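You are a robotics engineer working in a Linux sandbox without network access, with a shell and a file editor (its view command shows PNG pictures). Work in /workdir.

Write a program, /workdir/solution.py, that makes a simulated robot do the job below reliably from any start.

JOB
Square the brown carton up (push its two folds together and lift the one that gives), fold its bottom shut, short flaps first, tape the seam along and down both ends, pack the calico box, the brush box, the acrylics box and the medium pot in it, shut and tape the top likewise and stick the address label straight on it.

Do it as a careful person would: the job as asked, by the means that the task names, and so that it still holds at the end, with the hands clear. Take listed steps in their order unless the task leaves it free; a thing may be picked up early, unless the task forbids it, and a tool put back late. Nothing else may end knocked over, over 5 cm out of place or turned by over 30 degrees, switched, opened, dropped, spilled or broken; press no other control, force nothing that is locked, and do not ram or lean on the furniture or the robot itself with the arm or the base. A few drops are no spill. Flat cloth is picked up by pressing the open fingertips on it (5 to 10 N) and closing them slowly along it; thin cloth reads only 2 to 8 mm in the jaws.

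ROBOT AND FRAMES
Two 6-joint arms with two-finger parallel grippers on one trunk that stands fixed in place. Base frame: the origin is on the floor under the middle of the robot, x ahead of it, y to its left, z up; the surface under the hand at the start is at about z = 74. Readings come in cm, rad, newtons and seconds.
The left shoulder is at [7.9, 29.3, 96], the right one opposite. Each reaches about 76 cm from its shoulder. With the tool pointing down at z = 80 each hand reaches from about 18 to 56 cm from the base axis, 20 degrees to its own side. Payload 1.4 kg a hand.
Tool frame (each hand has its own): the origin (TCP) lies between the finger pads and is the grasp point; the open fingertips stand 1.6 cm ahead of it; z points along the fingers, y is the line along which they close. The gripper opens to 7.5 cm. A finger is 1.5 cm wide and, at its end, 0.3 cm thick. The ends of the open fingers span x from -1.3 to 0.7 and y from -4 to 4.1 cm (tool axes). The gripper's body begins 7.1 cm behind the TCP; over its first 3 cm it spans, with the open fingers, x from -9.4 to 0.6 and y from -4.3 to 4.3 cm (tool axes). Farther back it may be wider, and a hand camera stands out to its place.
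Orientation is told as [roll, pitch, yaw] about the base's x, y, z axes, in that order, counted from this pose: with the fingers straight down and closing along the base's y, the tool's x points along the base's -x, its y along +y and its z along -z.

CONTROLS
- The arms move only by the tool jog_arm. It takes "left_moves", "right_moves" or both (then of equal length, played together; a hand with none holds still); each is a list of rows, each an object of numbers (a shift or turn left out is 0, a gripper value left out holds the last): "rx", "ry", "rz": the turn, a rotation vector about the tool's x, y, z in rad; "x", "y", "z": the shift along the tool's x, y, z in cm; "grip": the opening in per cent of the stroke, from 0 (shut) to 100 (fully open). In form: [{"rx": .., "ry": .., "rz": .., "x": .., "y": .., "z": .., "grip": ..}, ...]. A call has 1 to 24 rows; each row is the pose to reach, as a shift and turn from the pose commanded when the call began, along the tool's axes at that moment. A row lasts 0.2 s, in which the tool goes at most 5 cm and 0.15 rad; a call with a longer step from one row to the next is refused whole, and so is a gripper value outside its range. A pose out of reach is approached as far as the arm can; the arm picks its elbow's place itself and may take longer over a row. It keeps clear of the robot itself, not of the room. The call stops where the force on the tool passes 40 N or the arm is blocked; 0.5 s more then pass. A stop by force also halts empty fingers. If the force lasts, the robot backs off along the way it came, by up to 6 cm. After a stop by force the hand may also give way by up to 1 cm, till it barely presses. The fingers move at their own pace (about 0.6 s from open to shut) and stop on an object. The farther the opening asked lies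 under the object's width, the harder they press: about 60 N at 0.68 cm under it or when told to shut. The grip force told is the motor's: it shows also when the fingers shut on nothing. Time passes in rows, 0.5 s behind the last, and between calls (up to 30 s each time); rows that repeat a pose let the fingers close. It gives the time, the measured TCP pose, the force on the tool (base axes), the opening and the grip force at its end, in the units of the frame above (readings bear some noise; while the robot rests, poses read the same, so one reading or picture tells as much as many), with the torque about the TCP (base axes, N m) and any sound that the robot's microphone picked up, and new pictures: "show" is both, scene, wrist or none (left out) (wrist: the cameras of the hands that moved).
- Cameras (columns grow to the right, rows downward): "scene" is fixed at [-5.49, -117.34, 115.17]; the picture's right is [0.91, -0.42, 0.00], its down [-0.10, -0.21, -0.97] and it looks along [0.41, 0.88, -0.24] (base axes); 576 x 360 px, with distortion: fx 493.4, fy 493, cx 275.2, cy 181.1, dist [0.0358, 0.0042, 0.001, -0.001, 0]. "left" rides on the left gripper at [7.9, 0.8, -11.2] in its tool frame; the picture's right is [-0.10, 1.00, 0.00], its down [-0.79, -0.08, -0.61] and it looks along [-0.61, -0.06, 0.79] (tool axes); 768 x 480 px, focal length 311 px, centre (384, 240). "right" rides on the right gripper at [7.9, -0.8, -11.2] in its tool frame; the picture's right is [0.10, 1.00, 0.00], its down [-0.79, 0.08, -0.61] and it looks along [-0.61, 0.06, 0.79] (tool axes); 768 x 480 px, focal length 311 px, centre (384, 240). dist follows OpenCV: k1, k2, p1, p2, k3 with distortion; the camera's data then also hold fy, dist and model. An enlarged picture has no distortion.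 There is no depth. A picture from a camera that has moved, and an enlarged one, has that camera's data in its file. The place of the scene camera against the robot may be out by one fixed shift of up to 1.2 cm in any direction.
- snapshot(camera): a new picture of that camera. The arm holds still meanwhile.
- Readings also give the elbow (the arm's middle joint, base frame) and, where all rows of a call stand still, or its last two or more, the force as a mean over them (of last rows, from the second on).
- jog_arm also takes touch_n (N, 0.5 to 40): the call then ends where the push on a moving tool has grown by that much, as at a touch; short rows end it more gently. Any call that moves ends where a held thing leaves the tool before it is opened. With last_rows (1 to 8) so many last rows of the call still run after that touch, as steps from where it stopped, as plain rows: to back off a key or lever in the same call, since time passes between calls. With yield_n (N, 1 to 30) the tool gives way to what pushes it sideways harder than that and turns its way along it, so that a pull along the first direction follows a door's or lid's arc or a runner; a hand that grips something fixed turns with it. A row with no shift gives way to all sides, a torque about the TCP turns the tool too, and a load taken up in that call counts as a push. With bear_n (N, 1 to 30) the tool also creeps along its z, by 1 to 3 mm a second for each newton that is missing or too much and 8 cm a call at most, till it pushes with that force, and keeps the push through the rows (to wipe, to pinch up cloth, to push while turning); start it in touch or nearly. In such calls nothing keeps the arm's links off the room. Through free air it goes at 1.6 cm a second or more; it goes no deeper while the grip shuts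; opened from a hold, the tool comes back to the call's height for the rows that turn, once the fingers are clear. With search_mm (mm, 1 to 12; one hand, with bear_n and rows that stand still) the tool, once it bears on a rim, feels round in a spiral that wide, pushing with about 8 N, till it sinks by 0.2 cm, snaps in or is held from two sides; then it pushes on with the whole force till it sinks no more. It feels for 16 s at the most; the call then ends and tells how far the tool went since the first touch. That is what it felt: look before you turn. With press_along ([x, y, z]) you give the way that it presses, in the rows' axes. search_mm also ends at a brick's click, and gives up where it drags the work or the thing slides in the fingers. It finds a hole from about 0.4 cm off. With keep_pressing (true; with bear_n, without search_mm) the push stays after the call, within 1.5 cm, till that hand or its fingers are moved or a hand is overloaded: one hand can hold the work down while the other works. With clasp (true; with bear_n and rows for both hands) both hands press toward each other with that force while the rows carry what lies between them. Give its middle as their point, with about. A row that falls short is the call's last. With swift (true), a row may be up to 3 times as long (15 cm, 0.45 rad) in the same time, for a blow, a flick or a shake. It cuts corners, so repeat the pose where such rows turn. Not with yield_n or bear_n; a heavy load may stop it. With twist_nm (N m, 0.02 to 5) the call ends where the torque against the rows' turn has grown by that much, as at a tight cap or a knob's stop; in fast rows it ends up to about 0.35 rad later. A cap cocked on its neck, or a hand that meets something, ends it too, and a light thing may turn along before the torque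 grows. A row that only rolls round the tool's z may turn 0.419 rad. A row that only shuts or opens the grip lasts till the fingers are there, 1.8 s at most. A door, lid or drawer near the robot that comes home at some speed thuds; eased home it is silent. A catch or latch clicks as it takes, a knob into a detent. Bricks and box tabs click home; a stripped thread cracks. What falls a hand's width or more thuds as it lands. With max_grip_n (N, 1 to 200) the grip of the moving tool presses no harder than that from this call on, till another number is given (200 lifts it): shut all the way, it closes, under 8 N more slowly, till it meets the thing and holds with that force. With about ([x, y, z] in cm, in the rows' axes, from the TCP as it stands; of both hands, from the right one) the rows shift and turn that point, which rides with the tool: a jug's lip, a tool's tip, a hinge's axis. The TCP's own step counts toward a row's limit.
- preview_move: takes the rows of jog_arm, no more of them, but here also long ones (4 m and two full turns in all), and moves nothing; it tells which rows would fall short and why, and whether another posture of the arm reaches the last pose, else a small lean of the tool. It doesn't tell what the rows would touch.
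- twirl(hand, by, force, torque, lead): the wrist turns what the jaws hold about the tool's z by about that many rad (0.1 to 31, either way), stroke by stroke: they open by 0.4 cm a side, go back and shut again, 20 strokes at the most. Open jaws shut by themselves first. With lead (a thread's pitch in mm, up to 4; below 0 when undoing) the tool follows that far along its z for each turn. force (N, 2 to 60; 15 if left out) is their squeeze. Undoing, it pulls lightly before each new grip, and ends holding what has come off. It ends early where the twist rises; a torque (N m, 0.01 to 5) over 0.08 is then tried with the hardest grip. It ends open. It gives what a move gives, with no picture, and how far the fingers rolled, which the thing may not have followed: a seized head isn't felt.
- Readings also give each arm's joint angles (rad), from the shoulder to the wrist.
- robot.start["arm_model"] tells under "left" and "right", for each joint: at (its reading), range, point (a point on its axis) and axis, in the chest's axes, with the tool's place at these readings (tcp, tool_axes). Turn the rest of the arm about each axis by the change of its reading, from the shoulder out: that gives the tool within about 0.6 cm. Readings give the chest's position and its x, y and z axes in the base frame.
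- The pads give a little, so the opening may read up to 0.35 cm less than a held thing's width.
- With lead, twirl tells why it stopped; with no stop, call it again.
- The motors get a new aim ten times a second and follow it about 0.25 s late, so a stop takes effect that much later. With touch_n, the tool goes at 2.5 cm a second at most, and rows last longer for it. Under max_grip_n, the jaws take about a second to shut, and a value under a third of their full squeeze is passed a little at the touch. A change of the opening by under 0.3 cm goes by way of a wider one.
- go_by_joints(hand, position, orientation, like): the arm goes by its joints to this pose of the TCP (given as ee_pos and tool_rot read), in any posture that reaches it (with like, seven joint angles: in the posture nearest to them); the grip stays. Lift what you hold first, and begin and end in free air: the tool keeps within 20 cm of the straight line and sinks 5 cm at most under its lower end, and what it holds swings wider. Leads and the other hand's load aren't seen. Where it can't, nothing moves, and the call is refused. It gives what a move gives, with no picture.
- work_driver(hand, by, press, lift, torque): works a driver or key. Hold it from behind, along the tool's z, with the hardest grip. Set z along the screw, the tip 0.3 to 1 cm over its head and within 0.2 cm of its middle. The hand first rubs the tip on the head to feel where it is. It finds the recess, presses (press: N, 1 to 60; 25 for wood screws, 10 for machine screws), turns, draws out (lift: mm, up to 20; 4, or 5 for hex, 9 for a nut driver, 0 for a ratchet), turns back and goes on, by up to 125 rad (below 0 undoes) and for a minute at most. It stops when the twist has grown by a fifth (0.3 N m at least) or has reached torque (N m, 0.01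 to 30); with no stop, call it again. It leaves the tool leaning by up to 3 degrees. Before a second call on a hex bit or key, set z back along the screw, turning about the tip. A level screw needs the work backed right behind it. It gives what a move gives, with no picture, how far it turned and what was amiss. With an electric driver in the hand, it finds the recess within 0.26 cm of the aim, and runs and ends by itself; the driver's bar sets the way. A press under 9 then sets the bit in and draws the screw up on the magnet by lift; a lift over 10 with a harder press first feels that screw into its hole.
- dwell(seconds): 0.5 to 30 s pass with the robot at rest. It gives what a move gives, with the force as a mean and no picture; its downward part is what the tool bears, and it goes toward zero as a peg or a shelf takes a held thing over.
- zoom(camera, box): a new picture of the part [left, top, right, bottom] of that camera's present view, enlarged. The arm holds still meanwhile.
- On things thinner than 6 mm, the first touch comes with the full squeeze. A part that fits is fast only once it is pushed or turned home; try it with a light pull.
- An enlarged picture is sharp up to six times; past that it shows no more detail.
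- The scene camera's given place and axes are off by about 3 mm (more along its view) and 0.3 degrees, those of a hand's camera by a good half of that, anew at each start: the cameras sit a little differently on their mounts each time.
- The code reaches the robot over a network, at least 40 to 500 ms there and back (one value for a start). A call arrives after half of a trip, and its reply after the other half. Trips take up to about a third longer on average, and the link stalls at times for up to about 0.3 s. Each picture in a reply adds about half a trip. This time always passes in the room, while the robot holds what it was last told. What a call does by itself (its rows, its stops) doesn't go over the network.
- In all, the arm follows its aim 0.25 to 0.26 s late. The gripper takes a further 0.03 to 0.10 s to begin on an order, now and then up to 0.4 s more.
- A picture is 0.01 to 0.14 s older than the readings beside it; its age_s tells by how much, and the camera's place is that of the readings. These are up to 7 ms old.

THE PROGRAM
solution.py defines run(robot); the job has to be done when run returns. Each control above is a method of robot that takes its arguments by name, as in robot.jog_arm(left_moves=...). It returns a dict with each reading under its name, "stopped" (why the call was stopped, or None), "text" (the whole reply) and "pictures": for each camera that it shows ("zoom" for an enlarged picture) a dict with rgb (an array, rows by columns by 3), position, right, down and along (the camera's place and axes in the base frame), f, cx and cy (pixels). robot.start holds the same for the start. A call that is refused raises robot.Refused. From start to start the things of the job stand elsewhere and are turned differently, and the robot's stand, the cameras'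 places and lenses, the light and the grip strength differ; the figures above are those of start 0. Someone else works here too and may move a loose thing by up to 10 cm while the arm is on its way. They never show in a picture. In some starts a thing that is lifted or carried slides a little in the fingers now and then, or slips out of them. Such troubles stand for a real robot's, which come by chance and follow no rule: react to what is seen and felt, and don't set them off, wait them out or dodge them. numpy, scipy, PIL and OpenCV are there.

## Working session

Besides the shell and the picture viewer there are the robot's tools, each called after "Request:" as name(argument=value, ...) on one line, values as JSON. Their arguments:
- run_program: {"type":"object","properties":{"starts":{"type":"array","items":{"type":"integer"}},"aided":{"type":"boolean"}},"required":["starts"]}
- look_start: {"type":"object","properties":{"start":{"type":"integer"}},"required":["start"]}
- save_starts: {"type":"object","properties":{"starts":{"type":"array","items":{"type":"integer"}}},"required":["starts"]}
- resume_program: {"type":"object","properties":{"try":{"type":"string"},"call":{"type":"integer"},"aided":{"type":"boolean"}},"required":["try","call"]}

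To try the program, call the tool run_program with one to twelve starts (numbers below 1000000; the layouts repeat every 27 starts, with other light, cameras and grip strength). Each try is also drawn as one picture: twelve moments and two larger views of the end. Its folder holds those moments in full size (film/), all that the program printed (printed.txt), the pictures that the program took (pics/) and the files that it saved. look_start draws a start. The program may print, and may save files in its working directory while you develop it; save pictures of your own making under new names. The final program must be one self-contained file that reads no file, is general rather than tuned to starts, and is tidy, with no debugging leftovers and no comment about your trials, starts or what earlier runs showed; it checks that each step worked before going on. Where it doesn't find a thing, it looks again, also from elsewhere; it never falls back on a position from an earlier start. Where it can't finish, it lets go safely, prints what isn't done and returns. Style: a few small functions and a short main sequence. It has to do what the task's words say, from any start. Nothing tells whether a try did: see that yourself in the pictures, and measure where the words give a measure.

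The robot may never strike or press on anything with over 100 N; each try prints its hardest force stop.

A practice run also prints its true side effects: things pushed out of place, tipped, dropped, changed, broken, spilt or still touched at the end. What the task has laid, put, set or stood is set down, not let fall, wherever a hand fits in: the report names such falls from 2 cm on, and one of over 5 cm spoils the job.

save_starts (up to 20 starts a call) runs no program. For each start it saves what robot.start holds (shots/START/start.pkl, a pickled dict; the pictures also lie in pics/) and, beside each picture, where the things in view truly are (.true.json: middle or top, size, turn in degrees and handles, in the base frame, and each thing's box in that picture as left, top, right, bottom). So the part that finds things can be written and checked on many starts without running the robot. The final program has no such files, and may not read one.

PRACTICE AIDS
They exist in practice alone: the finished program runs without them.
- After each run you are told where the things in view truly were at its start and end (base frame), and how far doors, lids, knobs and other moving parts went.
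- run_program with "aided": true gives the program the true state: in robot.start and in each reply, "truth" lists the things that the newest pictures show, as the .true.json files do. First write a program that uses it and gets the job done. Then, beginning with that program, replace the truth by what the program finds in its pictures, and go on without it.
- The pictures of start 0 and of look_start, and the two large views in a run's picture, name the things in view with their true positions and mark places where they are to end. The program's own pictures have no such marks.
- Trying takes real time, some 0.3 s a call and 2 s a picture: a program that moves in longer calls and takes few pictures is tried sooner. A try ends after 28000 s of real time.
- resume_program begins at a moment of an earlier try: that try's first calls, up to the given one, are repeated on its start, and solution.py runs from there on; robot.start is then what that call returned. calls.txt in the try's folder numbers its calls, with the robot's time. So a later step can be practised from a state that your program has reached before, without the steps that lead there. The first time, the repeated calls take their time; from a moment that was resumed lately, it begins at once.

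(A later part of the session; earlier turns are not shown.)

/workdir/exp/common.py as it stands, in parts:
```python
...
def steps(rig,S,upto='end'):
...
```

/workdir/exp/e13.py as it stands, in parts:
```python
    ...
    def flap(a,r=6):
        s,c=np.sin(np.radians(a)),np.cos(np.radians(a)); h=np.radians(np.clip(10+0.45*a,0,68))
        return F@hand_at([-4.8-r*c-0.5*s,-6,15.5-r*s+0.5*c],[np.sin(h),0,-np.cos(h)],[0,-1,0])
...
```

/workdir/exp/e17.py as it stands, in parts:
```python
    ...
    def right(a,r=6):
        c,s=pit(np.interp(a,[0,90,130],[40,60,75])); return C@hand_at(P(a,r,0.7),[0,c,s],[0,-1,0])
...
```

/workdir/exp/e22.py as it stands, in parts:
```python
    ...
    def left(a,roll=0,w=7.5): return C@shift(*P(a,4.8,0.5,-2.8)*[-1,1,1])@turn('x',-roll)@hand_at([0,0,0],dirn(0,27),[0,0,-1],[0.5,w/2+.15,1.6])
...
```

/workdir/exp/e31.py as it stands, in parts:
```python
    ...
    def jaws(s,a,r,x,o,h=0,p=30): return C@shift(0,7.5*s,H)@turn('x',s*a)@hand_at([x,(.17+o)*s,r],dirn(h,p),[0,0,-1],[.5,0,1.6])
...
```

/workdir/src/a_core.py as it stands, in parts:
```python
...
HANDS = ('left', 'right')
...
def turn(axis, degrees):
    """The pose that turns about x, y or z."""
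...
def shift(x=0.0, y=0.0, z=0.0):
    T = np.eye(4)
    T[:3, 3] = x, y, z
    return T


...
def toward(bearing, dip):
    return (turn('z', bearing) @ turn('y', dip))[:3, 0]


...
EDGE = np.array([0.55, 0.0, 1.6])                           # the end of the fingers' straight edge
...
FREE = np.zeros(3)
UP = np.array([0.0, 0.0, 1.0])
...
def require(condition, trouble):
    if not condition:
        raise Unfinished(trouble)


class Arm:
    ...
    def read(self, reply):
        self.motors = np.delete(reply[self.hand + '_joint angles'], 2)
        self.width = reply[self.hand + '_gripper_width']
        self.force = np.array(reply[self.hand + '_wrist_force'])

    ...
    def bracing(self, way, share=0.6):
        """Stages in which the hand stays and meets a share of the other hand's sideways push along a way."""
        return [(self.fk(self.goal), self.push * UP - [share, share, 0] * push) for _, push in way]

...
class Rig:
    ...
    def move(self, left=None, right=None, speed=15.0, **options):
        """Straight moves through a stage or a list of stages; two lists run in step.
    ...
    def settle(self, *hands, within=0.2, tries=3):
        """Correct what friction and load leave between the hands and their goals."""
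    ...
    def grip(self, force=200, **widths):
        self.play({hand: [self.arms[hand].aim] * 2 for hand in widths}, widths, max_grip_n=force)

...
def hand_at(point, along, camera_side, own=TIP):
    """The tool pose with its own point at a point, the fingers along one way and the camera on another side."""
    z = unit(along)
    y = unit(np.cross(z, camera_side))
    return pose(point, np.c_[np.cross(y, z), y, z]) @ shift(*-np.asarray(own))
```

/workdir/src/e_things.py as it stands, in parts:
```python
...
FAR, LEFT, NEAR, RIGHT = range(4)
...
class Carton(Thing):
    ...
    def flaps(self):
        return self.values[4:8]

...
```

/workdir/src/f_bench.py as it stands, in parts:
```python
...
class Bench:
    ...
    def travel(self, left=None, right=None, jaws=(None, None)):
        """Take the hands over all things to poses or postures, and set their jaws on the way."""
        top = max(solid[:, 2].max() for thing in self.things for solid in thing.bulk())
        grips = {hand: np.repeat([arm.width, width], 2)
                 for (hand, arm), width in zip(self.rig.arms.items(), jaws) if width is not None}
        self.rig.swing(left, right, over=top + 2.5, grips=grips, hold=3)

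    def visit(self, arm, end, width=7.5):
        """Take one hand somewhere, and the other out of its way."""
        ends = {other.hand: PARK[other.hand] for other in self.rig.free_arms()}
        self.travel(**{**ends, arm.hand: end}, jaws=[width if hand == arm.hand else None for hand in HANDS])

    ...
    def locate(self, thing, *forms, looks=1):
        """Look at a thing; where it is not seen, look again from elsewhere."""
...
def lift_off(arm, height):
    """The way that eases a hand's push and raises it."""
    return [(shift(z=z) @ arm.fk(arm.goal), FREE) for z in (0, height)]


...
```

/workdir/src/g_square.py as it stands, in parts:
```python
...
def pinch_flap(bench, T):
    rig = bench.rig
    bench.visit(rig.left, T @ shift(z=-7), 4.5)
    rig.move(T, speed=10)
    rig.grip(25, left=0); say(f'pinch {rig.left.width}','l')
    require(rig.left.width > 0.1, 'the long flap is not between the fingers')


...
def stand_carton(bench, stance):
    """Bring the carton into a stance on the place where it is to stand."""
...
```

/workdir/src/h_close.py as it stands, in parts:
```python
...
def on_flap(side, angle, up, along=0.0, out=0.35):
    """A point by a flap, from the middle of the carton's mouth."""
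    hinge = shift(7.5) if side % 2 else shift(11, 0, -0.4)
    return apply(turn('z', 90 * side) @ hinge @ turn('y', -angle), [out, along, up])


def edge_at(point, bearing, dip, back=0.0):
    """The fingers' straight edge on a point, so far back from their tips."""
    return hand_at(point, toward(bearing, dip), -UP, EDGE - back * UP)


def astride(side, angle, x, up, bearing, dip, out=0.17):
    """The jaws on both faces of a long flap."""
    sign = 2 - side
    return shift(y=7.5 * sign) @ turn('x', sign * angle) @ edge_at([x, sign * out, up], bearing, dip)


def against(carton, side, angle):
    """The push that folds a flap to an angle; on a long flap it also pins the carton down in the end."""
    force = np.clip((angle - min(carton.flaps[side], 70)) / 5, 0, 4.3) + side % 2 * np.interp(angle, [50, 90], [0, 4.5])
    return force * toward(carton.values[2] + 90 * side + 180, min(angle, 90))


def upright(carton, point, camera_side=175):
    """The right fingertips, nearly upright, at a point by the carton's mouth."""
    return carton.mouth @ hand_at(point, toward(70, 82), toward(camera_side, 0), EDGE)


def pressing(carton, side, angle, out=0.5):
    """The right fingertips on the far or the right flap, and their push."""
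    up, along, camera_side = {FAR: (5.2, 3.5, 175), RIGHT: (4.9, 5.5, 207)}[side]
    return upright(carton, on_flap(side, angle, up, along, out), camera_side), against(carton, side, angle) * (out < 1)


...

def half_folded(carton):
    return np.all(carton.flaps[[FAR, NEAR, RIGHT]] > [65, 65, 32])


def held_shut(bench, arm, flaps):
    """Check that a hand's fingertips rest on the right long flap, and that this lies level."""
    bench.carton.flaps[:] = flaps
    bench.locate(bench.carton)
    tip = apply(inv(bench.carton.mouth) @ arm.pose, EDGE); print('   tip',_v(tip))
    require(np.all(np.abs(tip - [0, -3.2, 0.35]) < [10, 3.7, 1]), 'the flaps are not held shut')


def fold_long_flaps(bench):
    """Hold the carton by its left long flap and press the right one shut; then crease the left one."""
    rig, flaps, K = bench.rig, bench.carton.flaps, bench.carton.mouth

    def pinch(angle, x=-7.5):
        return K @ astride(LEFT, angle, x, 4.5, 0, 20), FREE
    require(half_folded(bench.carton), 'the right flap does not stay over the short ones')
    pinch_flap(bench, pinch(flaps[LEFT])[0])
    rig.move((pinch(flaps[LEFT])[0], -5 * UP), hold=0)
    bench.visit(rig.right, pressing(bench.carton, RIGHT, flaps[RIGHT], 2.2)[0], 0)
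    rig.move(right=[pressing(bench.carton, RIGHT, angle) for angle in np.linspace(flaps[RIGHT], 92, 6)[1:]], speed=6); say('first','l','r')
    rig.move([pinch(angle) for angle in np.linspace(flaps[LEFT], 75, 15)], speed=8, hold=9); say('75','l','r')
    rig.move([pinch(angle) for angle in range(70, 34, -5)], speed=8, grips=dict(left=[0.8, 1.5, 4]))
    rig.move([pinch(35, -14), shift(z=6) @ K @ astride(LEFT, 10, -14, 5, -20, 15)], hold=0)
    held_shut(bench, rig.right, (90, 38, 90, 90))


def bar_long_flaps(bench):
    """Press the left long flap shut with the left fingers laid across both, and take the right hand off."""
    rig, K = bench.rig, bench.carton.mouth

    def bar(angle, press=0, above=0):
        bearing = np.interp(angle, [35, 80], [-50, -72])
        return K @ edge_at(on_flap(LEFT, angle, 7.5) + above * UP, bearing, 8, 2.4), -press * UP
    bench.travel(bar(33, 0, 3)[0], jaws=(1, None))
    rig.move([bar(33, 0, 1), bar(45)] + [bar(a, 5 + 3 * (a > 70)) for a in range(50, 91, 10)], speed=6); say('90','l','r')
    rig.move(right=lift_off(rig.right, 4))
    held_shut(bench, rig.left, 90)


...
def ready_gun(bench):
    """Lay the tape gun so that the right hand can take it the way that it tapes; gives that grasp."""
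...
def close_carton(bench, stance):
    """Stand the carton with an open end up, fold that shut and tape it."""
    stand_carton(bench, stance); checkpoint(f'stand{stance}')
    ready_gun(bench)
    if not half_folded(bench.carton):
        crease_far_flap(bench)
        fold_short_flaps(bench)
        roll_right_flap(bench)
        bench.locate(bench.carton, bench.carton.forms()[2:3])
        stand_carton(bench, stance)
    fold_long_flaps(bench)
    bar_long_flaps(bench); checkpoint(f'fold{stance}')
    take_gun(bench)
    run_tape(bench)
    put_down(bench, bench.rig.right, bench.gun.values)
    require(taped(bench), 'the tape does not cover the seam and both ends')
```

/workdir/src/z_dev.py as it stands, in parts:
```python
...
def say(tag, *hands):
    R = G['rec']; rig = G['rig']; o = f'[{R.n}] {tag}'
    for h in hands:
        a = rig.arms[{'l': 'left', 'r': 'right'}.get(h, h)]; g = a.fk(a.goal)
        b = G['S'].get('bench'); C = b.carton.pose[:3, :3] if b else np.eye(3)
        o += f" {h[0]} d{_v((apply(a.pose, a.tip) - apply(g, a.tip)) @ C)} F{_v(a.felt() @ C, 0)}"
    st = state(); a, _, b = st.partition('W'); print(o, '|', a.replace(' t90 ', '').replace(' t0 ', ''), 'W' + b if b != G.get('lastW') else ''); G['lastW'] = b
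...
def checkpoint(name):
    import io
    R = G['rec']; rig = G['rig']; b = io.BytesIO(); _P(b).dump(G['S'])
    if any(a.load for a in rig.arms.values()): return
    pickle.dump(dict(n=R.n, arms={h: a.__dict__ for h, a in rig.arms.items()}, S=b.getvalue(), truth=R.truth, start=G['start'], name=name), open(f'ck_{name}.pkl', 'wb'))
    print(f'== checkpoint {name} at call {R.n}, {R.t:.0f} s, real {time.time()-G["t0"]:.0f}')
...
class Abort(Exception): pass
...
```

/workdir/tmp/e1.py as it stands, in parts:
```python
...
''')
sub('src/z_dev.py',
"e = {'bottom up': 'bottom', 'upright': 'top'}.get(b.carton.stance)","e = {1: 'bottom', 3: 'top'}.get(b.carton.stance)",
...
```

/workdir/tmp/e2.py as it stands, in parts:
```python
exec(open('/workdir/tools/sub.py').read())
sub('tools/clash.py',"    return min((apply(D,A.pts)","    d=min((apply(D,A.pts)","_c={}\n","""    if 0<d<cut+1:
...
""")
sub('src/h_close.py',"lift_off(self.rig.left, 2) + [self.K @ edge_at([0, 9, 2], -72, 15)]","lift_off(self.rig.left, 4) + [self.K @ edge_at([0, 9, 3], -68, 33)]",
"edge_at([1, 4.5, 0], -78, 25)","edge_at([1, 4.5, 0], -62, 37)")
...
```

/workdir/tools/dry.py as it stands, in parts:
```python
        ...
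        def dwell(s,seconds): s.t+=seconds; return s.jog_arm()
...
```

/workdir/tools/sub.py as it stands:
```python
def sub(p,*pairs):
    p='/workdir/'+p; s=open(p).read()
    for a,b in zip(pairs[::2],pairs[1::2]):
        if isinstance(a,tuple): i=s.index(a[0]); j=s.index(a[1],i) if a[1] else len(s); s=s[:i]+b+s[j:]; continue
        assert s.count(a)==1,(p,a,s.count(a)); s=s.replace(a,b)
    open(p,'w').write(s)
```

View /workdir/runs/087_start1/film/09_401s.png

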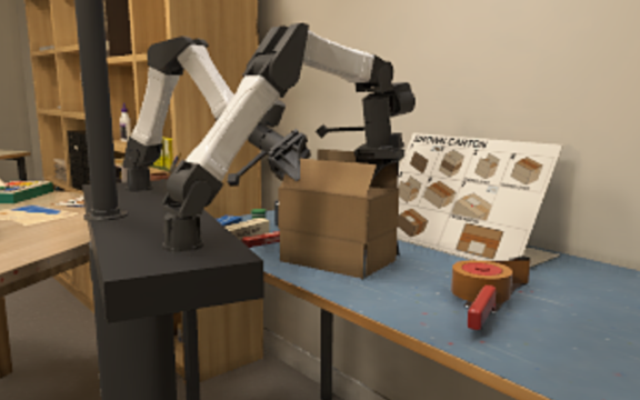

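```bash
cd /workdir && cat > tmp/e.py <<'EOF'
exec(open('tools/sub.py').read())
sub('src/h_close.py', ('def upright(carton', 'def half_folded'), '''def right_tips(carton, point, dip=63, camera_side=175):
    """The right fingertips at a point by the carton's mouth, the hand leaning across it."""
    return carton.mouth @ hand_at(point, toward(153 - dip, dip), toward(camera_side, 0), EDGE)


def on_far_flap(carton, angle, dip=63):
    return right_tips(carton, on_flap(FAR, angle, 5.2, 3.5, 0.5), dip), against(carton, FAR, angle)


def on_right_flap(carton, angle, up=4.9, out=0.5):
    return right_tips(carton, on_flap(RIGHT, angle, up, 5.5, out), 82, 207), against(carton, RIGHT, angle) * (out < 1)


def crease_far_flap(bench):
    """Bend the far short flap in with the right hand, while two left fingers back the carton and keep it square."""
    rig, carton, rest = bench.rig, bench.carton, bench.carton.flaps[FAR]
    back = carton.mouth @ hand_at([-11.35, 2.5, -1], toward(0, 30), -UP)
    bench.travel(back @ shift(z=-3), on_far_flap(carton, rest - 25)[0], jaws=(7.5, 0))
    rig.settle(*HANDS, tries=1)
    rig.move(back, on_far_flap(carton, rest)[0], speed=6, hold=0)
    way = [on_far_flap(carton, angle) for angle in np.linspace(rest, 112, 12)[1:]]
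    rig.move(rig.left.bracing(way, 0.9), way, speed=5, hold=5); say('far','l','r')
    require(rig.right.lag < 2.5, 'the far flap is not folded')
    carton.flaps[FAR] = 60


def fold_short_flaps(bench):
    """Fold the near flap with the left jaws astride the right long one, the right hand backing; then the far flap."""
    rig, carton = bench.rig, bench.carton
    behind = [(right_tips(carton, point), FREE) for point in ([6, 3.5, 4.5], [13, 1, 3.5], [13, -4, -1.8], [11.5, -4, -1.8])]
    way = [(carton.mouth @ shift(*on_flap(NEAR, angle, 4.8, 4, 0.6)) @ turn('x', -carton.flaps[RIGHT] / 2)
            @ edge_at([0, -3.25, 0], angle / 10 - 4, 30), against(carton, NEAR, angle))
           for angle in np.linspace(-15, 95, 12)]
    rig.move(right=behind, speed=10); say('back','r')
    rig.move([rig.left.pose @ shift(z=-3), way[0]], grips=dict(left=6.5))
    rig.move(way, rig.right.bracing(way, 0.9), speed=6); say('near','l','r')
    require(rig.left.lag < 2.5, 'the near flap is not folded')
    rig.move(right=behind[::-1] + [on_far_flap(carton, angle, 82) for angle in (60, 75, 92)], speed=8); say('both','l','r')


def roll_right_flap(bench):
    """Roll the right long flap over the short ones in the left jaws and crease it; let go, it keeps them down."""
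    rig, carton = bench.rig, bench.carton

    def roll(angle):
        return carton.mouth @ astride(RIGHT, angle, -6.5, max(angle / 25 - 1.4, -0.2), 8, 30, -0.15), -4 * UP
    rig.move([roll(0)] * 2, speed=4, grips=dict(left=[6.5, 1.7]), hold=2); say('shut','l')
    rig.move([roll(angle) for angle in range(10, 61, 5)], speed=7, grips=dict(left=[1.7, 1.7, 1.7, 0.7])); say('roll','l')
    carton.flaps[[FAR, NEAR, RIGHT]] = 86, 86, 42
    rig.move(right=lift_off(rig.right, 6) + [on_right_flap(carton, 55, 5.6, out) for out in (2.5, 0.5)], speed=10); say('over','l','r')
    rig.move([(carton.mouth @ astride(RIGHT, 55, x, 1.8, 6, 30), FREE) for x in (-7, -14)], speed=8, grips=dict(left=2.2)); say('off','l','r')
    rig.move(right=[on_right_flap(carton, angle, 5.6) for angle in (70, 92)], speed=6, hold=3); say('crease','r')
    rig.move(right=[on_right_flap(carton, 60, 5.6), on_right_flap(carton, 40, 5.6, 2.5)], speed=8); say('free')


''')
sub('src/h_close.py','pressing(bench.carton, RIGHT, flaps[RIGHT], 2.2)[0]','on_right_flap(bench.carton, flaps[RIGHT], out=2.2)[0]','pressing(bench.carton, RIGHT, angle)','on_right_flap(bench.carton, angle)')
EOF
python3 tmp/e.py && cat > exp/f1.py <<'EOF'
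def experiment(rig,S):
    global take_gun
    def take_gun(b): raise Abort()
    steps(rig,S,'bottom')
EOF
./mk exp/f1.py 'runs/086_start*/ck_square.pkl' 2>&1 | cut -c1-200 | head -50
```

```text
09:17:54
## dry resume
   close_carton>bar_long_flaps>travel>swing 144 LR 2.0 tipA-body @6/11
   close_carton>bar_long_flaps 145 LR 2.2 tipA-body @2/15
EXC Abort() experiment:1923 > steps:1918 > persevere:1715 > <lambda>:1702 > close_carton:1568 > take_gun:1922
end 149 calls 182 s real 6 cpu 7
```

Request:
resume_program(try="086_start1", call=83, aided=true)

```text
start 1: the program ran to its end; ended at 465 s after 84 calls; force stops 0; side effects: pot brush was pushed out of place; pot brush was pushed out of place; pot brush was pushed out of place; picture: runs/088_start1/film.png
truly, at the start (base frame, cm): brown carton middle [52.3, -15.9, 74.2], turned -78.0 degrees; calico box middle [35.0, -1.7, 75.8], turned 29.0 degrees; brown carton inside top [48.1, -16.8, 81.8], turned -78.0 degrees; brush box middle [35.4, 5.4, 75.0], turned 13.0 degrees; acrylics box middle [26.8, 19.9, 75.7], turned -138.0 degrees; medium pot middle [38.7, 26.0, 75.9], turned -125.0 degrees; address label middle [45.8, 15.9, 81.5], turned -57.0 degrees; brown carton left bottom flap middle [43.5, -14.2, 74.8], turned to 0.0 degrees (shut 90.0, open 0.0); brown carton front bottom flap middle [43.8, -17.7, 74.2], turned to 0.0 degrees (shut 90.0, open 0.0); brown carton left wall middle [51.5, -12.5, 74.8], turned to 2.0 degrees (shut 90.0, open 0.0); brown carton back bottom flap middle [47.0, -32.4, 75.1], turned to 0.0 degrees (shut 90.0, open 0.0); label feeder middle [49.0, 17.9, 77.7], turned -57.0 degrees; brown carton left top flap middle [59.6, -10.8, 74.8], turned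 to 0.0 degrees (shut 90.0, open 0.0); brown carton right bottom flap middle [48.1, -35.7, 74.4], turned to -0.0 degrees (shut 90.0, open 0.0); brown carton front top flap middle [60.7, -14.1, 74.2], turned to 0.0 degrees (shut 90.0, open 0.0); brown carton back wall middle [55.4, -30.6, 75.1], turned to 178.0 degrees (shut 90.0, open 0.0)
truly, at the end (base frame, cm): brown carton middle [46.3, 51.5, 15.5], turned -68.0 degrees; calico box middle [29.3, 11.8, 75.8], turned 27.0 degrees; brush box middle [35.4, 5.4, 75.0], turned 13.0 degrees; acrylics box middle [26.8, 19.9, 75.7], turned -138.0 degrees; medium pot middle [38.7, 26.0, 75.9], turned -125.0 degrees; address label middle [45.8, 15.9, 81.5], turned -57.0 degrees; label feeder middle [49.0, 17.9, 77.7], turned -57.0 degrees
truly, parts that move: brown carton left bottom flap turns from 90 (shut) to 0 (open) degrees: 0 at the start, 0 to 98.5 on the way, 89.4 at the end; brown carton front bottom flap turns from 90 (shut) to 0 (open) degrees: 0 at the start, 0 to 53.6 on the way, 33.7 at the end; brown carton left wall turns from 90 (shut) to 0 (open) degrees: 2 at the start, 2 to 94 on the way, 92.3 at the end; brown carton back bottom flap turns from 90 (shut) to 0 (open) degrees: 0 at the start, 0 to 0 on the way, 0 at the end; brown carton left top flap turns from 90 (shut) to 0 (open) degrees: 0 at the start, 0 to 0 on the way, 0 at the end; brown carton right bottom flap turns from 90 (shut) to 0 (open) degrees: -0 at the start, -0 to 120.2 on the way, 88.3 at the end; brown carton front top flap turns from 90 (shut) to 0 (open) degrees: 0 at the start, -0.4 to 1.9 on the way, -0.4 at the end; brown carton back wall turns from 90 (shut) to 0 (open) degrees: 178 at the start, 86 to 178 on the way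, 87.7 at the end
```

```bash
cd /workdir && ./lg stand1
```

```text
## runs/088_start1
== stand1 at call 104, 277 s
[126] far l d-.1,.3,0 F1,0,-0 r d-.2,-.8,-.9 F-0,0,-2 | C0,-.3 y-1 W90 F 120 0 1 1
[127] back r d.7,1.0,1.8 F-1,0,-5 | C.3,-.6 y-3 W87 F 64 0 1 1
[129] near l d.2,.6,.7 F4,-1,-7 r d.5,.7,1.5 F-0,0,-4 | C.4,-.1 y-5 W90 F 64 0 89 1
[130] both l d.3,.5,.6 F4,-1,-7 r d0,.3,-.3 F-0,-0,-3 | C.4,-.1 y-5 W91 F 94 0 90 1
[131] shut l d.2,.5,.0 F1,-0,-4 | C.4,-.1 y-5 W91 F 94 0 98 1
[132] roll l d-.2,-.3,.0 F-2,2,-1 | C.2,.4 y-8 W92 F 95 0 96 53
[133] over l d-.5,-.6,0 F1,0,-4 r d-.1,1.4,-.5 F0,-0,-0 | C.1,-.3 y-9 W92 F 89 0 96 54
[134] off l d.2,.5,.1 F-0,-0,1 r d0,1.4,-.5 F0,-0,0 | C-6.6,1.2 y-11 t91  W92 F 88 0 90 34
[135] crease r d-.2,-.7,-2.5 F0,0,-1 | C-6.6,1.2 y-11 t91  
[136] free | C-6.6,1.2 y-11 t91  W92 F 88 0 89 34
[138] fc FAILED s0.08 45.6,-14.6,-42.3,90.8 86,-1,86,42  ? F ? ? ? ?
[141] fc FAILED s0.09 45.6,-14.6,-42.3,90.8 86,-1,86,42  ? F ? ? ? ?
[144] fc FAILED s0.25 45.6,-14.6,-42.3,90.8 86,-1,86,42  ? F ? ? ? ?
Mishap: the carton is not to be found.
   at [144] close_carton>locate
[152] fc FAILED s0.07 45.6,-14.6,-42.3,90.8 86,-1,86,42  ? F ? ? ? ?
[155] fc FAILED s0.25 45.6,-14.6,-42.3,90.8 86,-1,86,42  ? F ? ? ? ?
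Mishap: the carton is not to be found.
   at [155] locate
[163] fc FAILED s0.06 45.6,-14.6,-42.3,90.8 86,-1,86,42  ? F ? ? ? ?
[166] fc FAILED s0.23 45.6,-14.6,-42.3,90.8 86,-1,86,42  ? F ? ? ? ?
Mishap: the carton is not to be found.
   at [166] locate
EXC Abort() experiment:1923 > steps:1918 > persevere:1718 > note_mishap:1848
end 167 calls 452 s real 202 cpu 50
```

```bash
cd /workdir && sed -n '60,90p' tools/dry.py | cut -c1-260; cat tools/body.py | head -30 | cut -c1-220
```

```text
            q=np.array([s[0] for s in p])-rig.arms[h].offset; x=np.maximum(g['LIMITS'][:,0]-q,q-g['LIMITS'][:,1]).max(0)
            if x.max()>0.005: o.append(f'limit {h} J{x.argmax()+1} {x.max():.2f}')
        for i in sorted(set(list(range(1,n,2))+[n-1])):
            B={}
            for h,a in rig.arms.items():
                w=np.atleast_1d((grips or {}).get(h,a.width)); w=np.interp(i/max(n-1,1),np.linspace(0,1,len(w)),w)
                B[h]=c['arm_bodies'](a,paths[h][i][0] if h in paths else a.goal,max(w,2*bool(a.load)),g['inv'](a.grasp) if a.load and a.load.name=='tape gun' else None)
            D={'LR':(c['nearest'](B['left'],B['right']),3.5)}
            for h in paths:
                D[h[0]+'E']=c['nearest'](B[h],{k:v for k,v in E.items() if not(k.startswith('tape') and (rig.arms[h].load or moving)) and not(rig.arms[h].load and k[:5]==rig.arms[h].load.name[:5]) and not(k.startswith('carton') and moving)},('tipA','tipB')),(3
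                D[h[0]+'T']=c['lowest'](B[h],('tipA','tipB','groll','groller','gplate','ghandle')),0.8; D[h[0]+'K']=c['nearest'](B[h],c['TRUNK'],('upper',)),2.5
            for key,(dd,lim) in D.items():
                if dd[0]<lim and (key not in W or dd<W[key][0]): W[key]=dd,i
        o+=[f'{key} {dd[0]:.1f} {dd[1]}-{dd[2]} @{i+1}/{n}' for key,(dd,i) in W.items()]
        if o: g['print']('  ','>'.join(f'{f[3]}' for f in inspect.stack()[1:5][::-1] if f[3] not in('run','experiment','<lambda>','steps','move')),G['rec'].n,'; '.join(o))
        return rj(rig,paths,grips,**k)
    g['Rig'].run_joints=run_joints
    mv=g['Rig'].move
    def move(rig,left=None,right=None,**k):
        import inspect
        for h,w in zip(g['HANDS'],(left,right)):
            if w is None: continue
            a=rig.arms[h]; e=np.max([g['gap'](T@g['shift'](*a.tip),a.fk(a.posture(T))@g['shift'](*a.tip)) for T,_ in a.stages(w)[1:]],axis=0)
            if e[0]>.1 or e[1]>8: f=inspect.stack()[1]; g['print'](f'   lean {f[3]}:{f[2]} {h} {e[0]:.1f}cm {e[1]:.0f}deg')
        return mv(rig,left,right,**k)
    g['Rig'].move=move
    g['run'](Fake())
    print('## dry',d[-10:] if not resumed else 'resume')
    for l in open('out.txt').read().split('\n'):
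        if l and not l.startswith(('[','inhand','tape ','   tip','label ')): print(l[:220])
# boxes (frame index, lo, hi) of the arm; frames: 0 J1,1 upper,2 fore,3 J4,4 J5,5 J6,6 tool
def frames_of(hand,q):
    s=1 if hand=='right' else -1; d=np.degrees(q)
    links=[shift(6,-30*s,96)@turn('z',s*d[0]),shift(2)@turn('y',d[1]),shift(z=26.4)@turn('y',d[2]),shift(-6,0,24.5)@turn('y',d[3]),shift(z=7.4)@turn('x',s*(d[4]-90)),turn('z',s*d[5]),shift(4.4,0,16.63)]
    return list(itertools.accumulate(links,np.matmul))
def corners(lo,hi): return np.array([[a,b,c] for a in(lo[0],hi[0]) for b in(lo[1],hi[1]) for c in(lo[2],hi[2])],float)
def cyl(axis,c,r,a,b):
    o=[]
    for t in np.arange(10)*np.pi/5:
        for e in(a,b):
            p=np.array(c,float); p[axis]=e; p[(axis+1)%3]+=r*np.cos(t); p[(axis+2)%3]+=r*np.sin(t); o.append(p)
    return np.array(o)
def tool_parts(hand,w):
    s=1 if hand=='left' else -1; h=w/2
    tipp=np.r_[corners((-1.0,h,1.7),(0.6,h+.3,1.7)),corners((-2.9,h,-2),(0.6,h+.8,-2))]
    base=np.r_[corners((-2.9,h,-2),(0.6,h+.8,-2)),corners((-9.2,h,-7.1),(0.6,h+2.1,-6.3))]
    return dict(tipA=tipp,tipB=tipp*[1,-1,1],finA=base,finB=base*[1,-1,1],body=corners((-9.4,-4.4,-10),(0.6,4.4,-7.1)),motor=cyl(2,(-4.4,0,0),2.95,-19.5,-10),
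      cam=corners((7.1,0.8*s-1.1,-12.9),(9.6,0.8*s+1.1,-10.4)),stalk=corners((-2,0.4*s-.8,-12),(8,0.4*s+.8,-11)))
def parts(hand,q,w):
    f=frames_of(hand,q)
    P=dict(upper=apply(f[1],corners((-3.2,-4,-3),(3.2,4,29.5))),fore=apply(f[2],corners((-8.6,-2.8,2),(-3.4,2.8,22))),elbow=apply(f[2],corners((-8.6,-4,-3),(3,4,6))),
      j4=apply(f[3],cyl(1,(0,0,0),3.1,-3.6,3.6)),j5=apply(f[3],cyl(0,(0,0,7.4),3.1,-9,-3)),br=apply(f[3],corners((-7,-3.5,-1),(0,3.5,5))))
    P.update({k:apply(f[6],v) for k,v in tool_parts(hand,w).items()}); return P
def draw_parts(im,v,P,col=(0,255,0)):
    for p in P.values(): cv2.polylines(im,[cv2.convexHull(v.project(p).astype(np.int32))],True,col,1,cv2.LINE_AA)
```

```bash
cd /workdir && cat > tmp/e.py <<'EOF'
exec(open('tools/sub.py').read())
sub('tools/dry.py',"                D[h[0]+'T']=","""                if moving and E: D[h[0]+'C']=c['nearest']({k:B[h][k] for k in('cam','stalk','body','motor')},{k:v for k,v in E.items() if k[:6]=='carton' and k[6:] not in('1','7')}),0.4
                D[h[0]+'T']=""")
sub('src/h_close.py',"(right_tips(carton, point), FREE) for point in ([6, 3.5, 4.5], [13, 1, 3.5], [13, -4, -1.8], [11.5, -4, -1.8])]","(right_tips(carton, point, 75), FREE) for point in ([6, 3.5, 4.5], [13, 0, 3.5], [13, -3, -1.5], [11.5, -3, -1.5])]",
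("    rig.move([roll(angle) for angle in range(10, 61, 5)]","def half_folded"),'''    rig.move([roll(angle) for angle in range(10, 66, 5)], speed=7, grips=dict(left=[1.7, 1.7, 1.7, 0.6])); say('roll','l')
    rig.robot.dwell(seconds=12); say('dwelt','l')
    rig.move([roll(45), (carton.mouth @ astride(RIGHT, 38, -7, 3, 5, 27), FREE)], speed=8, grips=dict(left=[0.8, 1.5, 2.5]), hold=3); say('back','l')
    rig.move(carton.mouth @ astride(RIGHT, 38, -14, 3, 5, 27), speed=8, grips=dict(left=[2.5, 2.5, 2.5, 6])); say('off','l','r')
    rig.move(right=lift_off(rig.right, 7), speed=10); say('free')
    carton.flaps[[FAR, NEAR, RIGHT]] = 86, 86, 38


''')
EOF
python3 tmp/e.py; ./mk exp/f1.py 'runs/086_start*/ck_square.pkl' 2>&1 | cut -c1-200 | head -50
```

```text
09:22:24
## dry resume
   close_carton>fold_short_flaps 120 rC -0.1 body-carton10 @12/12
   close_carton>fold_short_flaps 122 rC -0.1 body-carton10 @2/12
   close_carton>roll_right_flap 125 lC 0.0 body-carton4 @13/13
   lean roll_right_flap:1349 right 0.0cm 9deg
   close_carton>bar_long_flaps>travel>swing 144 LR 2.0 tipA-body @6/11
   close_carton>bar_long_flaps 145 LR 2.2 tipA-body @2/15; lC -0.1 body-carton4 @14/15
EXC Abort() experiment:1923 > steps:1918 > persevere:1715 > <lambda>:1702 > close_carton:1568 > take_gun:1922
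end 149 calls 190 s real 6 cpu 6
```

Request:
resume_program(try="086_start10", call=80, aided=true)

```text
start 10: the program ran to its end; ended at 591 s after 112 calls; force stops 0; side effects: kit carton left is still touched; kit carton right bottom is still touched; kit carton front bottom is still touched; picture: runs/089_start10/film.png
truly, at the start (base frame, cm): brown carton middle [49.7, -22.2, 74.2], turned -78.0 degrees; calico box middle [43.6, -5.1, 75.8], turned 3.0 degrees; brown carton inside top [45.6, -23.0, 81.8], turned -78.0 degrees; brush box middle [44.4, 0.4, 75.0], turned 13.0 degrees; acrylics box middle [33.1, 7.5, 75.7], turned 5.0 degrees; medium pot middle [53.3, 13.7, 75.9], turned 61.0 degrees; address label middle [60.4, 4.8, 81.5], turned -70.0 degrees; brown carton left bottom flap middle [41.0, -20.4, 74.8], turned to 0.0 degrees (shut 90.0, open 0.0); brown carton front bottom flap middle [41.3, -23.9, 74.2], turned to 0.0 degrees (shut 90.0, open 0.0); brown carton left wall middle [49.0, -18.7, 74.8], turned to 2.0 degrees (shut 90.0, open 0.0); brown carton back bottom flap middle [44.3, -38.6, 75.1], turned to 0.0 degrees (shut 90.0, open 0.0); brown carton right bottom flap middle [45.4, -42.0, 74.4], turned to -0.0 degrees (shut 90.0, open 0.0); brown carton left top flap middle [57.1, -17.1, 74.8], turned to 0.0 degrees (shut 90.0, open 0.0); brown carton back wall middle [52.7, -36.9, 75.1], turned to 178.0 degrees (shut 90.0, open 0.0); brown carton front top flap middle [58.2, -20.4, 74.2], turned to 0.0 degrees (shut 90.0, open 0.0); label feeder middle [64.0, 6.1, 77.7], turned -70.0 degrees
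truly, at the end (base frame, cm): brown carton middle [39.7, -22.1, 86.2], turned -41.0 degrees; calico box middle [36.7, 15.6, 75.8], turned 2.0 degrees; brown carton inside top [44.7, -16.4, 90.5], turned -41.0 degrees; acrylics box middle [33.1, 7.5, 75.7], turned 5.0 degrees; address label middle [60.4, 4.8, 81.5], turned -70.0 degrees; brown carton right bottom flap middle [50.4, -21.3, 90.7], turned to 90.5 degrees (shut 90.0, open 0.0); brown carton left wall middle [36.4, -9.1, 86.3], turned to 88.9 degrees (shut 90.0, open 0.0); brown carton left bottom flap middle [39.2, -11.7, 90.9], turned to 87.4 degrees (shut 90.0, open 0.0); brown carton back bottom flap middle [49.9, -10.9, 95.0], turned to 1.0 degrees (shut 90.0, open 0.0); brown carton right wall middle [53.3, -23.8, 86.3], turned to 88.9 degrees (shut 90.0, open 0.0); brown carton back wall middle [50.0, -10.7, 86.4], turned to 91.1 degrees (shut 90.0, open 0.0); brown carton front bottom flap middle [41.4, -20.2, 93.8], turned to 44.9 degrees (shut 90.0, open 0.0); brown carton left top flap middle [36.5, -9.0, 78.1], turned to 0.0 degrees (shut 90.0, open 0.0); brown carton right top flap middle [53.3, -23.7, 78.1], turned to -0.0 degrees (shut 90.0, open 0.0); brown carton back top flap middle [50.0, -10.6, 77.8], turned to -0.4 degrees (shut 90.0, open 0.0); brown carton front top flap middle [40.3, -21.5, 77.7], turned to 12.1 degrees (shut 90.0, open 0.0)
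truly, parts that move: brown carton left bottom flap turns from 90 (shut) to 0 (open) degrees: 0 at the start, 0 to 108.2 on the way, 87.4 at the end; brown carton front bottom flap turns from 90 (shut) to 0 (open) degrees: 0 at the start, -2.3 to 59.1 on the way, 44.9 at the end; brown carton left wall turns from 90 (shut) to 0 (open) degrees: 2 at the start, 2 to 135 on the way, 88.9 at the end; brown carton back bottom flap turns from 90 (shut) to 0 (open) degrees: 0 at the start, 0 to 1.8 on the way, 1 at the end; brown carton right bottom flap turns from 90 (shut) to 0 (open) degrees: -0 at the start, -0 to 113.4 on the way, 90.5 at the end; brown carton left top flap turns from 90 (shut) to 0 (open) degrees: 0 at the start, 0 to 0 on the way, 0 at the end; brown carton back wall turns from 90 (shut) to 0 (open) degrees: 178 at the start, 45 to 178 on the way, 91.1 at the end; brown carton front top flap turns from 90 (shut) to 0 (open) degrees: 0 at the start, -0.5 to 12.1 on the way, 12.1 at the end
```

```bash
cd /workdir && ./lg stand1
```

```text
## runs/089_start10
== stand1 at call 91, 266 s
[116] far l d-.1,.5,-.4 F-1,0,1 r d.8,.0,.1 F-1,-1,-3 | C.0,-.5 y-0 W91 F 113 0 1 -0
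[117] back r d.1,-.2,-.6 F-0,-1,1 | C-.1,.0 y2 W87 F 61 -0 1 -0
[119] near l d.4,.8,-.1 F1,-0,-4 r d.5,.0,-.6 F-1,-1,1 | C.2,.3 y1 W88 F 61 -0 96 -0
[120] both l d.5,.7,.1 F1,-0,-5 r d.4,.0,-1.0 F-0,-1,-2 | C.2,.2 y2 W88 F 99 -0 96 -0
[121] shut l d.6,.0,-.1 F-3,1,-2 | C-.9,.1 y10 W87 F 101 -0 97 -2
[123] roll l d.3,.3,.3 F-1,0,-4 | C-.7,2.1 y2 W92 F 101 -0 90 58
[124] dwelt l d.3,.3,.3 F-1,0,-4 | C-.7,2.1 y2 W92 F 102 -0 91 59
[125] back l d.0,.1,-1.1 F-4,2,3 | C-1.0,2.6 y-4 W92 F 103 -0 87 27
[126] off l d.6,.4,.8 F-2,0,0 r d-2.6,-.2,-1.1 F3,-1,-0 | C-4.9,2.6 y-10 W89 F 110 -0 84 23
[127] free | C-4.1,2.6 y-8 W91 F 84 -0 82 24
[129] fc  s0.93 42.1,-10.3,-44.9,90.7 83,1,85,25 err -.2,.0,-.5,.3 90 F 84 -0 81 22
[132] pinch 0.28 l d0,-.3,-.3 F-1,-0,1 | C.2,-.1 y1 W90 F 84 1 81 22
[135] dragged l d0,.2,0 F0,0,-0 | C.1,.3 y1 W90 F 84 0 81 22
[139] fc  s0.81 46.1,-14.9,-40.8,90.6 85,1,85,24 err .2,-.1,.1,.2 90 F 84 0 81 22
Mishap: the right flap does not stay over the short ones.
   at [139] close_carton>fold_long_flaps
[147] fc  s0.83 45.8,-15.1,-40.4,90.2 85,2,83,27 err -.2,-.3,.4,-.2 90 F 84 0 81 22
== stand1 at call 147, 436 s
[154] far l d-.1,.1,-.1 F-2,0,2 r d.6,.9,2.1 F0,0,-5 | C.0,-.9 y-1 t88  W90 F 88 0 85 41
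[155] back r d.3,-.3,.1 F-0,0,1 | C.1,-1.3 y-1 W92 F 88 0 82 30
[157] near l d-.2,.6,-.7 F-1,-0,-3 r d.4,-.3,.0 F-0,-0,1 | C.2,-1.4 y-0 W91 F 87 0 108 28
[158] both l d-.2,.5,-.8 F-1,-0,-3 r d-.1,-.8,-.7 F-0,-0,-1 | C.2,-1.3 y0 W90 F 94 0 108 28
[159] shut l d-.2,-.3,-.5 F-0,1,-3 | C.2,-.5 y-2 W90 F 95 0 104 7
[160] roll l d-.4,-.6,.2 F-1,1,-3 | C.1,.5 y-5 t91  W91 F 96 0 93 58
[161] dwelt l d-.4,-.6,.2 F-1,1,-3 | C.1,.6 y-5 t91  W91 F 98 0 93 58
[162] back l d-.5,-.7,-.3 F-1,1,1 | C-.7,1.2 y-10 W92 F 101 0 88 22
[163] off l d.7,.1,1.4 F-1,0,-1 r d-2.2,-.2,-.8 F2,-1,0 | C-5.4,1.8 y-13 W89 F 104 0 86 23
[164] free | C-5.1,1.6 y-11 W89 F 81 0 85 23
[166] fc  s0.83 41.2,-10.9,-46.3,88.9 77,2,67,23 err -.2,.0,.2,-.1 89 F 80 0 85 22
[169] pinch 0.28 l d-.1,.1,-.3 F-1,-0,1 | C.2,.1 y0 W89 F 80 2 85 22
[172] dragged l d.1,0,.0 F-1,0,0 | C.3,.1 y1 W89 F 80 1 85 22
[176] fc  s0.86 46.2,-15.2,-40.8,89.0 81,2,77,24 err .2,-.1,.2,.0 89 F 80 1 85 22
Mishap: the right flap does not stay over the short ones.
   at [176] close_carton>fold_long_flaps
[184] fc  s0.76 45.8,-15.2,-40.2,88.5 81,3,85,28 err -.2,-.1,.8,-.5 89 F 80 1 85 22
== stand1 at call 184, 560 s
[191] far l d-.1,.5,-.4 F-2,0,2 r d.7,.8,2.9 F0,1,-7 | C.1,-.2 y-1 W89 F 82 1 86 30
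Mishap: the far flap is not folded.
   at [191] close_carton>crease_far_flap
EXC Abort() experiment:1923 > steps:1918 > persevere:1718 > note_mishap:1848
end 192 calls 590 s real 256 cpu 27
```

```bash
cd /workdir && cat > tmp/e.py <<'EOF'
exec(open('tools/sub.py').read())
sub('src/h_close.py',("def against(carton","def right_tips"),'''def against(carton, side, angle):
    """The push that folds a short flap to an angle."""
    force = np.clip((angle - min(carton.flaps[side], 60)) / 5, 0, 4.3)
    return force * toward(carton.values[2] + 90 * side + 180, min(angle, 90))


''',("def on_right_flap","def crease_far_flap"),'''def on_right_flap(carton, angle, out=0.5):
    force, dip = (np.interp(angle, [50, 90], values) for values in ([4, 9], [70, 90]))
    return right_tips(carton, on_flap(RIGHT, angle, 4.9, 5.5, out), 82, 207), force * toward(carton.values[2] + 90, dip)


''',("def roll_right_flap","def half_folded"),'''def roll_right_flap(bench):
    """Roll the right long flap half over the short ones in the left jaws, and hand it over to the right hand."""
    rig, carton = bench.rig, bench.carton

    def roll(angle, press, x=-6.5, up=0):
        return carton.mouth @ astride(RIGHT, angle, x, up + max(angle / 25 - 1.4, -0.2), 0, 30), -press * UP
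    rig.move([roll(0, 4)] * 2, speed=4, grips=dict(left=[6.5, 1.7]), hold=2); say('shut','l')
    rig.move([roll(angle, 4) for angle in range(10, 53, 6)], speed=7); say('roll','l')
    rig.grip(25, left=0); say(f'pinch {rig.left.width}','l')
    rig.move([roll(52, 1.5)] * 2, lift_off(rig.right, 7), speed=10); say('free','l')
    carton.values[:3], carton.flaps[[FAR, NEAR, RIGHT]] = bench.stand, (88, 90, 50)
    rig.move(roll(52, 1.5), speed=5); say('stood','l')
    bench.locate(carton)
    hold_right_flap(bench)
    rig.move([roll(42, 0, up=1), roll(38, 0, up=2.8)], speed=4, grips=dict(left=[1.5, 6]), hold=0); say('open','l','r')
    rig.move(roll(38, 0, -14, 2.8), speed=10); say('off','l','r')


def hold_right_flap(bench):
    carton, angle = bench.carton, bench.carton.flaps[RIGHT]
    require(half_folded(carton), 'the right flap is not over the short ones')
    bench.visit(bench.rig.right, on_right_flap(carton, angle, 2.2)[0], 0)
    bench.rig.move(right=on_right_flap(carton, angle), speed=6); say('held','l','r')


''',("def fold_long_flaps","def bar_long_flaps"),'''def fold_long_flaps(bench):
    """Press the right long flap shut, and crease the left one in the left jaws."""
    rig, carton, flaps = bench.rig, bench.carton, bench.carton.flaps

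    def pinch(angle, x=-7.5):
        return carton.mouth @ astride(LEFT, angle, x, 4.5, 0, 20)
    rig.move(right=[on_right_flap(carton, angle) for angle in np.linspace(flaps[RIGHT], 92, 6)[1:]], speed=6); say('first','r')
    held_shut(bench, rig.right, (90, flaps[LEFT], 90, 90))
    pinch_flap(bench, pinch(flaps[LEFT]))
    rig.move([pinch(angle) for angle in np.linspace(flaps[LEFT], 75, 15)], speed=8, hold=3); say('75','l','r')
    rig.move([pinch(angle) for angle in range(70, 34, -5)], speed=8, grips=dict(left=[0.8, 1.5, 4]))
    rig.move([pinch(35, -14), shift(z=6) @ carton.mouth @ astride(LEFT, 10, -14, 5, -20, 15)], hold=0)
    carton.flaps[LEFT] = 38


''',("    if not half_folded(bench.carton):","    fold_long_flaps(bench)\n    bar"),'''    if half_folded(bench.carton):
        hold_right_flap(bench)
    else:
        crease_far_flap(bench)
        fold_short_flaps(bench)
        roll_right_flap(bench)
''',"def astride(side, angle, x, up, bearing, dip, out=0.17):","def astride(side, angle, x, up, bearing, dip):","sign * out, up","sign * 0.17, up")
EOF
python3 tmp/e.py; grep -n "astride(" src/*.py | grep -v h_close; ./mk exp/f1.py 'runs/089_start10/ck_square.pkl' 2>&1 | cut -c1-200 | head -50;  ls runs/089_start10 runs/088_start1 | grep ck_
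```

```text
src/g_square.py:171:    grasp = astride(LEFT, carton.flaps[LEFT], -4, 5.3, 0, 35)
09:31:26
Traceback (most recent call last):
  File "/workdir/tools/dry.py", line 13, in <module>
    ck=pickle.load(open(sorted(glob.glob(g['RESUME']))[0] if resumed else d+'/ck_cal.pkl','rb'))
                        ~~~~~~~~~~~~~~~~~~~~~~~~~~~~~~^^^
IndexError: list index out of range
ck_stand1.pkl
ck_stand1.pkl
```

```bash
cd /workdir && cat > tmp/e.py <<'EOF'
exec(open('tools/sub.py').read())
sub('src/h_close.py',"""    stand_carton(bench, stance); checkpoint(f'stand{stance}')
    ready_gun(bench)
""","""    stand_carton(bench, stance)
    ready_gun(bench); checkpoint(f'stand{stance}')
""")
sub('src/z_dev.py',"    if any(a.load for a in rig.arms.values()): return","    if any(a.load for a in rig.arms.values()) or os.path.exists(f'ck_{name}.pkl'): return")
EOF
python3 tmp/e.py; ./mk exp/f1.py 'runs/086_start*/ck_square.pkl' 2>&1 | cut -c1-200 | head -50
```

```text
09:31:34
## dry resume
   close_carton>fold_short_flaps 120 rC -0.1 body-carton10 @12/12
   close_carton>fold_short_flaps 122 rC -0.1 body-carton10 @2/12
   lean roll_right_flap:1348 right 0.0cm 9deg
   close_carton>bar_long_flaps>travel>swing 144 LR 2.1 tipB-body @10/10
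   close_carton>bar_long_flaps 145 LR 2.2 tipA-body @2/15; lC -0.1 body-carton4 @14/15
EXC Abort() experiment:1932 > steps:1927 > persevere:1724 > <lambda>:1711 > close_carton:1577 > take_gun:1931
end 149 calls 175 s real 4 cpu 5
```

Request:
resume_program(try="086_start10", call=80, aided=true)

```text
start 10: the program ran to its end; ended at 577 s after 115 calls; force stops 0; side effects: kit carton is still touched; picture: runs/090_start10/film.png
truly, at the start (base frame, cm): brown carton middle [49.7, -22.2, 74.2], turned -78.0 degrees; calico box middle [43.6, -5.1, 75.8], turned 3.0 degrees; brown carton inside top [45.6, -23.0, 81.8], turned -78.0 degrees; brush box middle [44.4, 0.4, 75.0], turned 13.0 degrees; acrylics box middle [33.1, 7.5, 75.7], turned 5.0 degrees; medium pot middle [53.3, 13.7, 75.9], turned 61.0 degrees; address label middle [60.4, 4.8, 81.5], turned -70.0 degrees; brown carton left bottom flap middle [41.0, -20.4, 74.8], turned to 0.0 degrees (shut 90.0, open 0.0); brown carton front bottom flap middle [41.3, -23.9, 74.2], turned to 0.0 degrees (shut 90.0, open 0.0); brown carton left wall middle [49.0, -18.7, 74.8], turned to 2.0 degrees (shut 90.0, open 0.0); brown carton back bottom flap middle [44.3, -38.6, 75.1], turned to 0.0 degrees (shut 90.0, open 0.0); brown carton right bottom flap middle [45.4, -42.0, 74.4], turned to -0.0 degrees (shut 90.0, open 0.0); brown carton left top flap middle [57.1, -17.1, 74.8], turned to 0.0 degrees (shut 90.0, open 0.0); brown carton back wall middle [52.7, -36.9, 75.1], turned to 178.0 degrees (shut 90.0, open 0.0); brown carton front top flap middle [58.2, -20.4, 74.2], turned to 0.0 degrees (shut 90.0, open 0.0); label feeder middle [64.0, 6.1, 77.7], turned -70.0 degrees
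truly, at the end (base frame, cm): brown carton middle [43.8, -16.7, 86.4], turned -32.0 degrees; calico box middle [36.7, 15.6, 75.8], turned 2.0 degrees; brown carton inside top [47.9, -10.2, 90.6], turned -32.0 degrees; acrylics box middle [33.1, 7.5, 75.7], turned 5.0 degrees; address label middle [60.4, 4.8, 81.5], turned -70.0 degrees; brown carton front bottom flap middle [44.7, -15.2, 94.6], turned to 27.6 degrees (shut 90.0, open 0.0); brown carton right bottom flap middle [54.5, -14.2, 91.5], turned to 79.4 degrees (shut 90.0, open 0.0); brown carton right wall middle [57.6, -16.3, 86.4], turned to 87.4 degrees (shut 90.0, open 0.0); brown carton left bottom flap middle [41.8, -6.6, 90.9], turned to 88.2 degrees (shut 90.0, open 0.0); brown carton front top flap middle [43.7, -16.8, 77.8], turned to -1.8 degrees (shut 90.0, open 0.0); brown carton back bottom flap middle [52.5, -4.0, 95.0], turned to 0.0 degrees (shut 90.0, open 0.0); brown carton right top flap middle [57.6, -16.3, 78.1], turned to -0.0 degrees (shut 90.0, open 0.0); brown carton back wall middle [52.5, -4.0, 86.4], turned to 92.6 degrees (shut 90.0, open 0.0); brown carton left wall middle [38.6, -4.5, 86.4], turned to 87.4 degrees (shut 90.0, open 0.0); brown carton back top flap middle [52.4, -4.1, 77.8], turned to 1.8 degrees (shut 90.0, open 0.0); brown carton left top flap middle [38.6, -4.5, 78.2], turned to 0.0 degrees (shut 90.0, open 0.0)
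truly, parts that move: brown carton left bottom flap turns from 90 (shut) to 0 (open) degrees: 0 at the start, 0 to 105.5 on the way, 88.2 at the end; brown carton front bottom flap turns from 90 (shut) to 0 (open) degrees: 0 at the start, 0 to 52.2 on the way, 27.6 at the end; brown carton left wall turns from 90 (shut) to 0 (open) degrees: 2 at the start, 2 to 95.5 on the way, 87.4 at the end; brown carton back bottom flap turns from 90 (shut) to 0 (open) degrees: 0 at the start, -0.9 to 0 on the way, 0 at the end; brown carton right bottom flap turns from 90 (shut) to 0 (open) degrees: -0 at the start, -0 to 115.6 on the way, 79.4 at the end; brown carton left top flap turns from 90 (shut) to 0 (open) degrees: 0 at the start, 0 to 0 on the way, 0 at the end; brown carton back wall turns from 90 (shut) to 0 (open) degrees: 178 at the start, 84.5 to 178 on the way, 92.6 at the end; brown carton front top flap turns from 90 (shut) to 0 (open) degrees: 0 at the start, -1.8 to 0.8 on the way, -1.8 at the end
```

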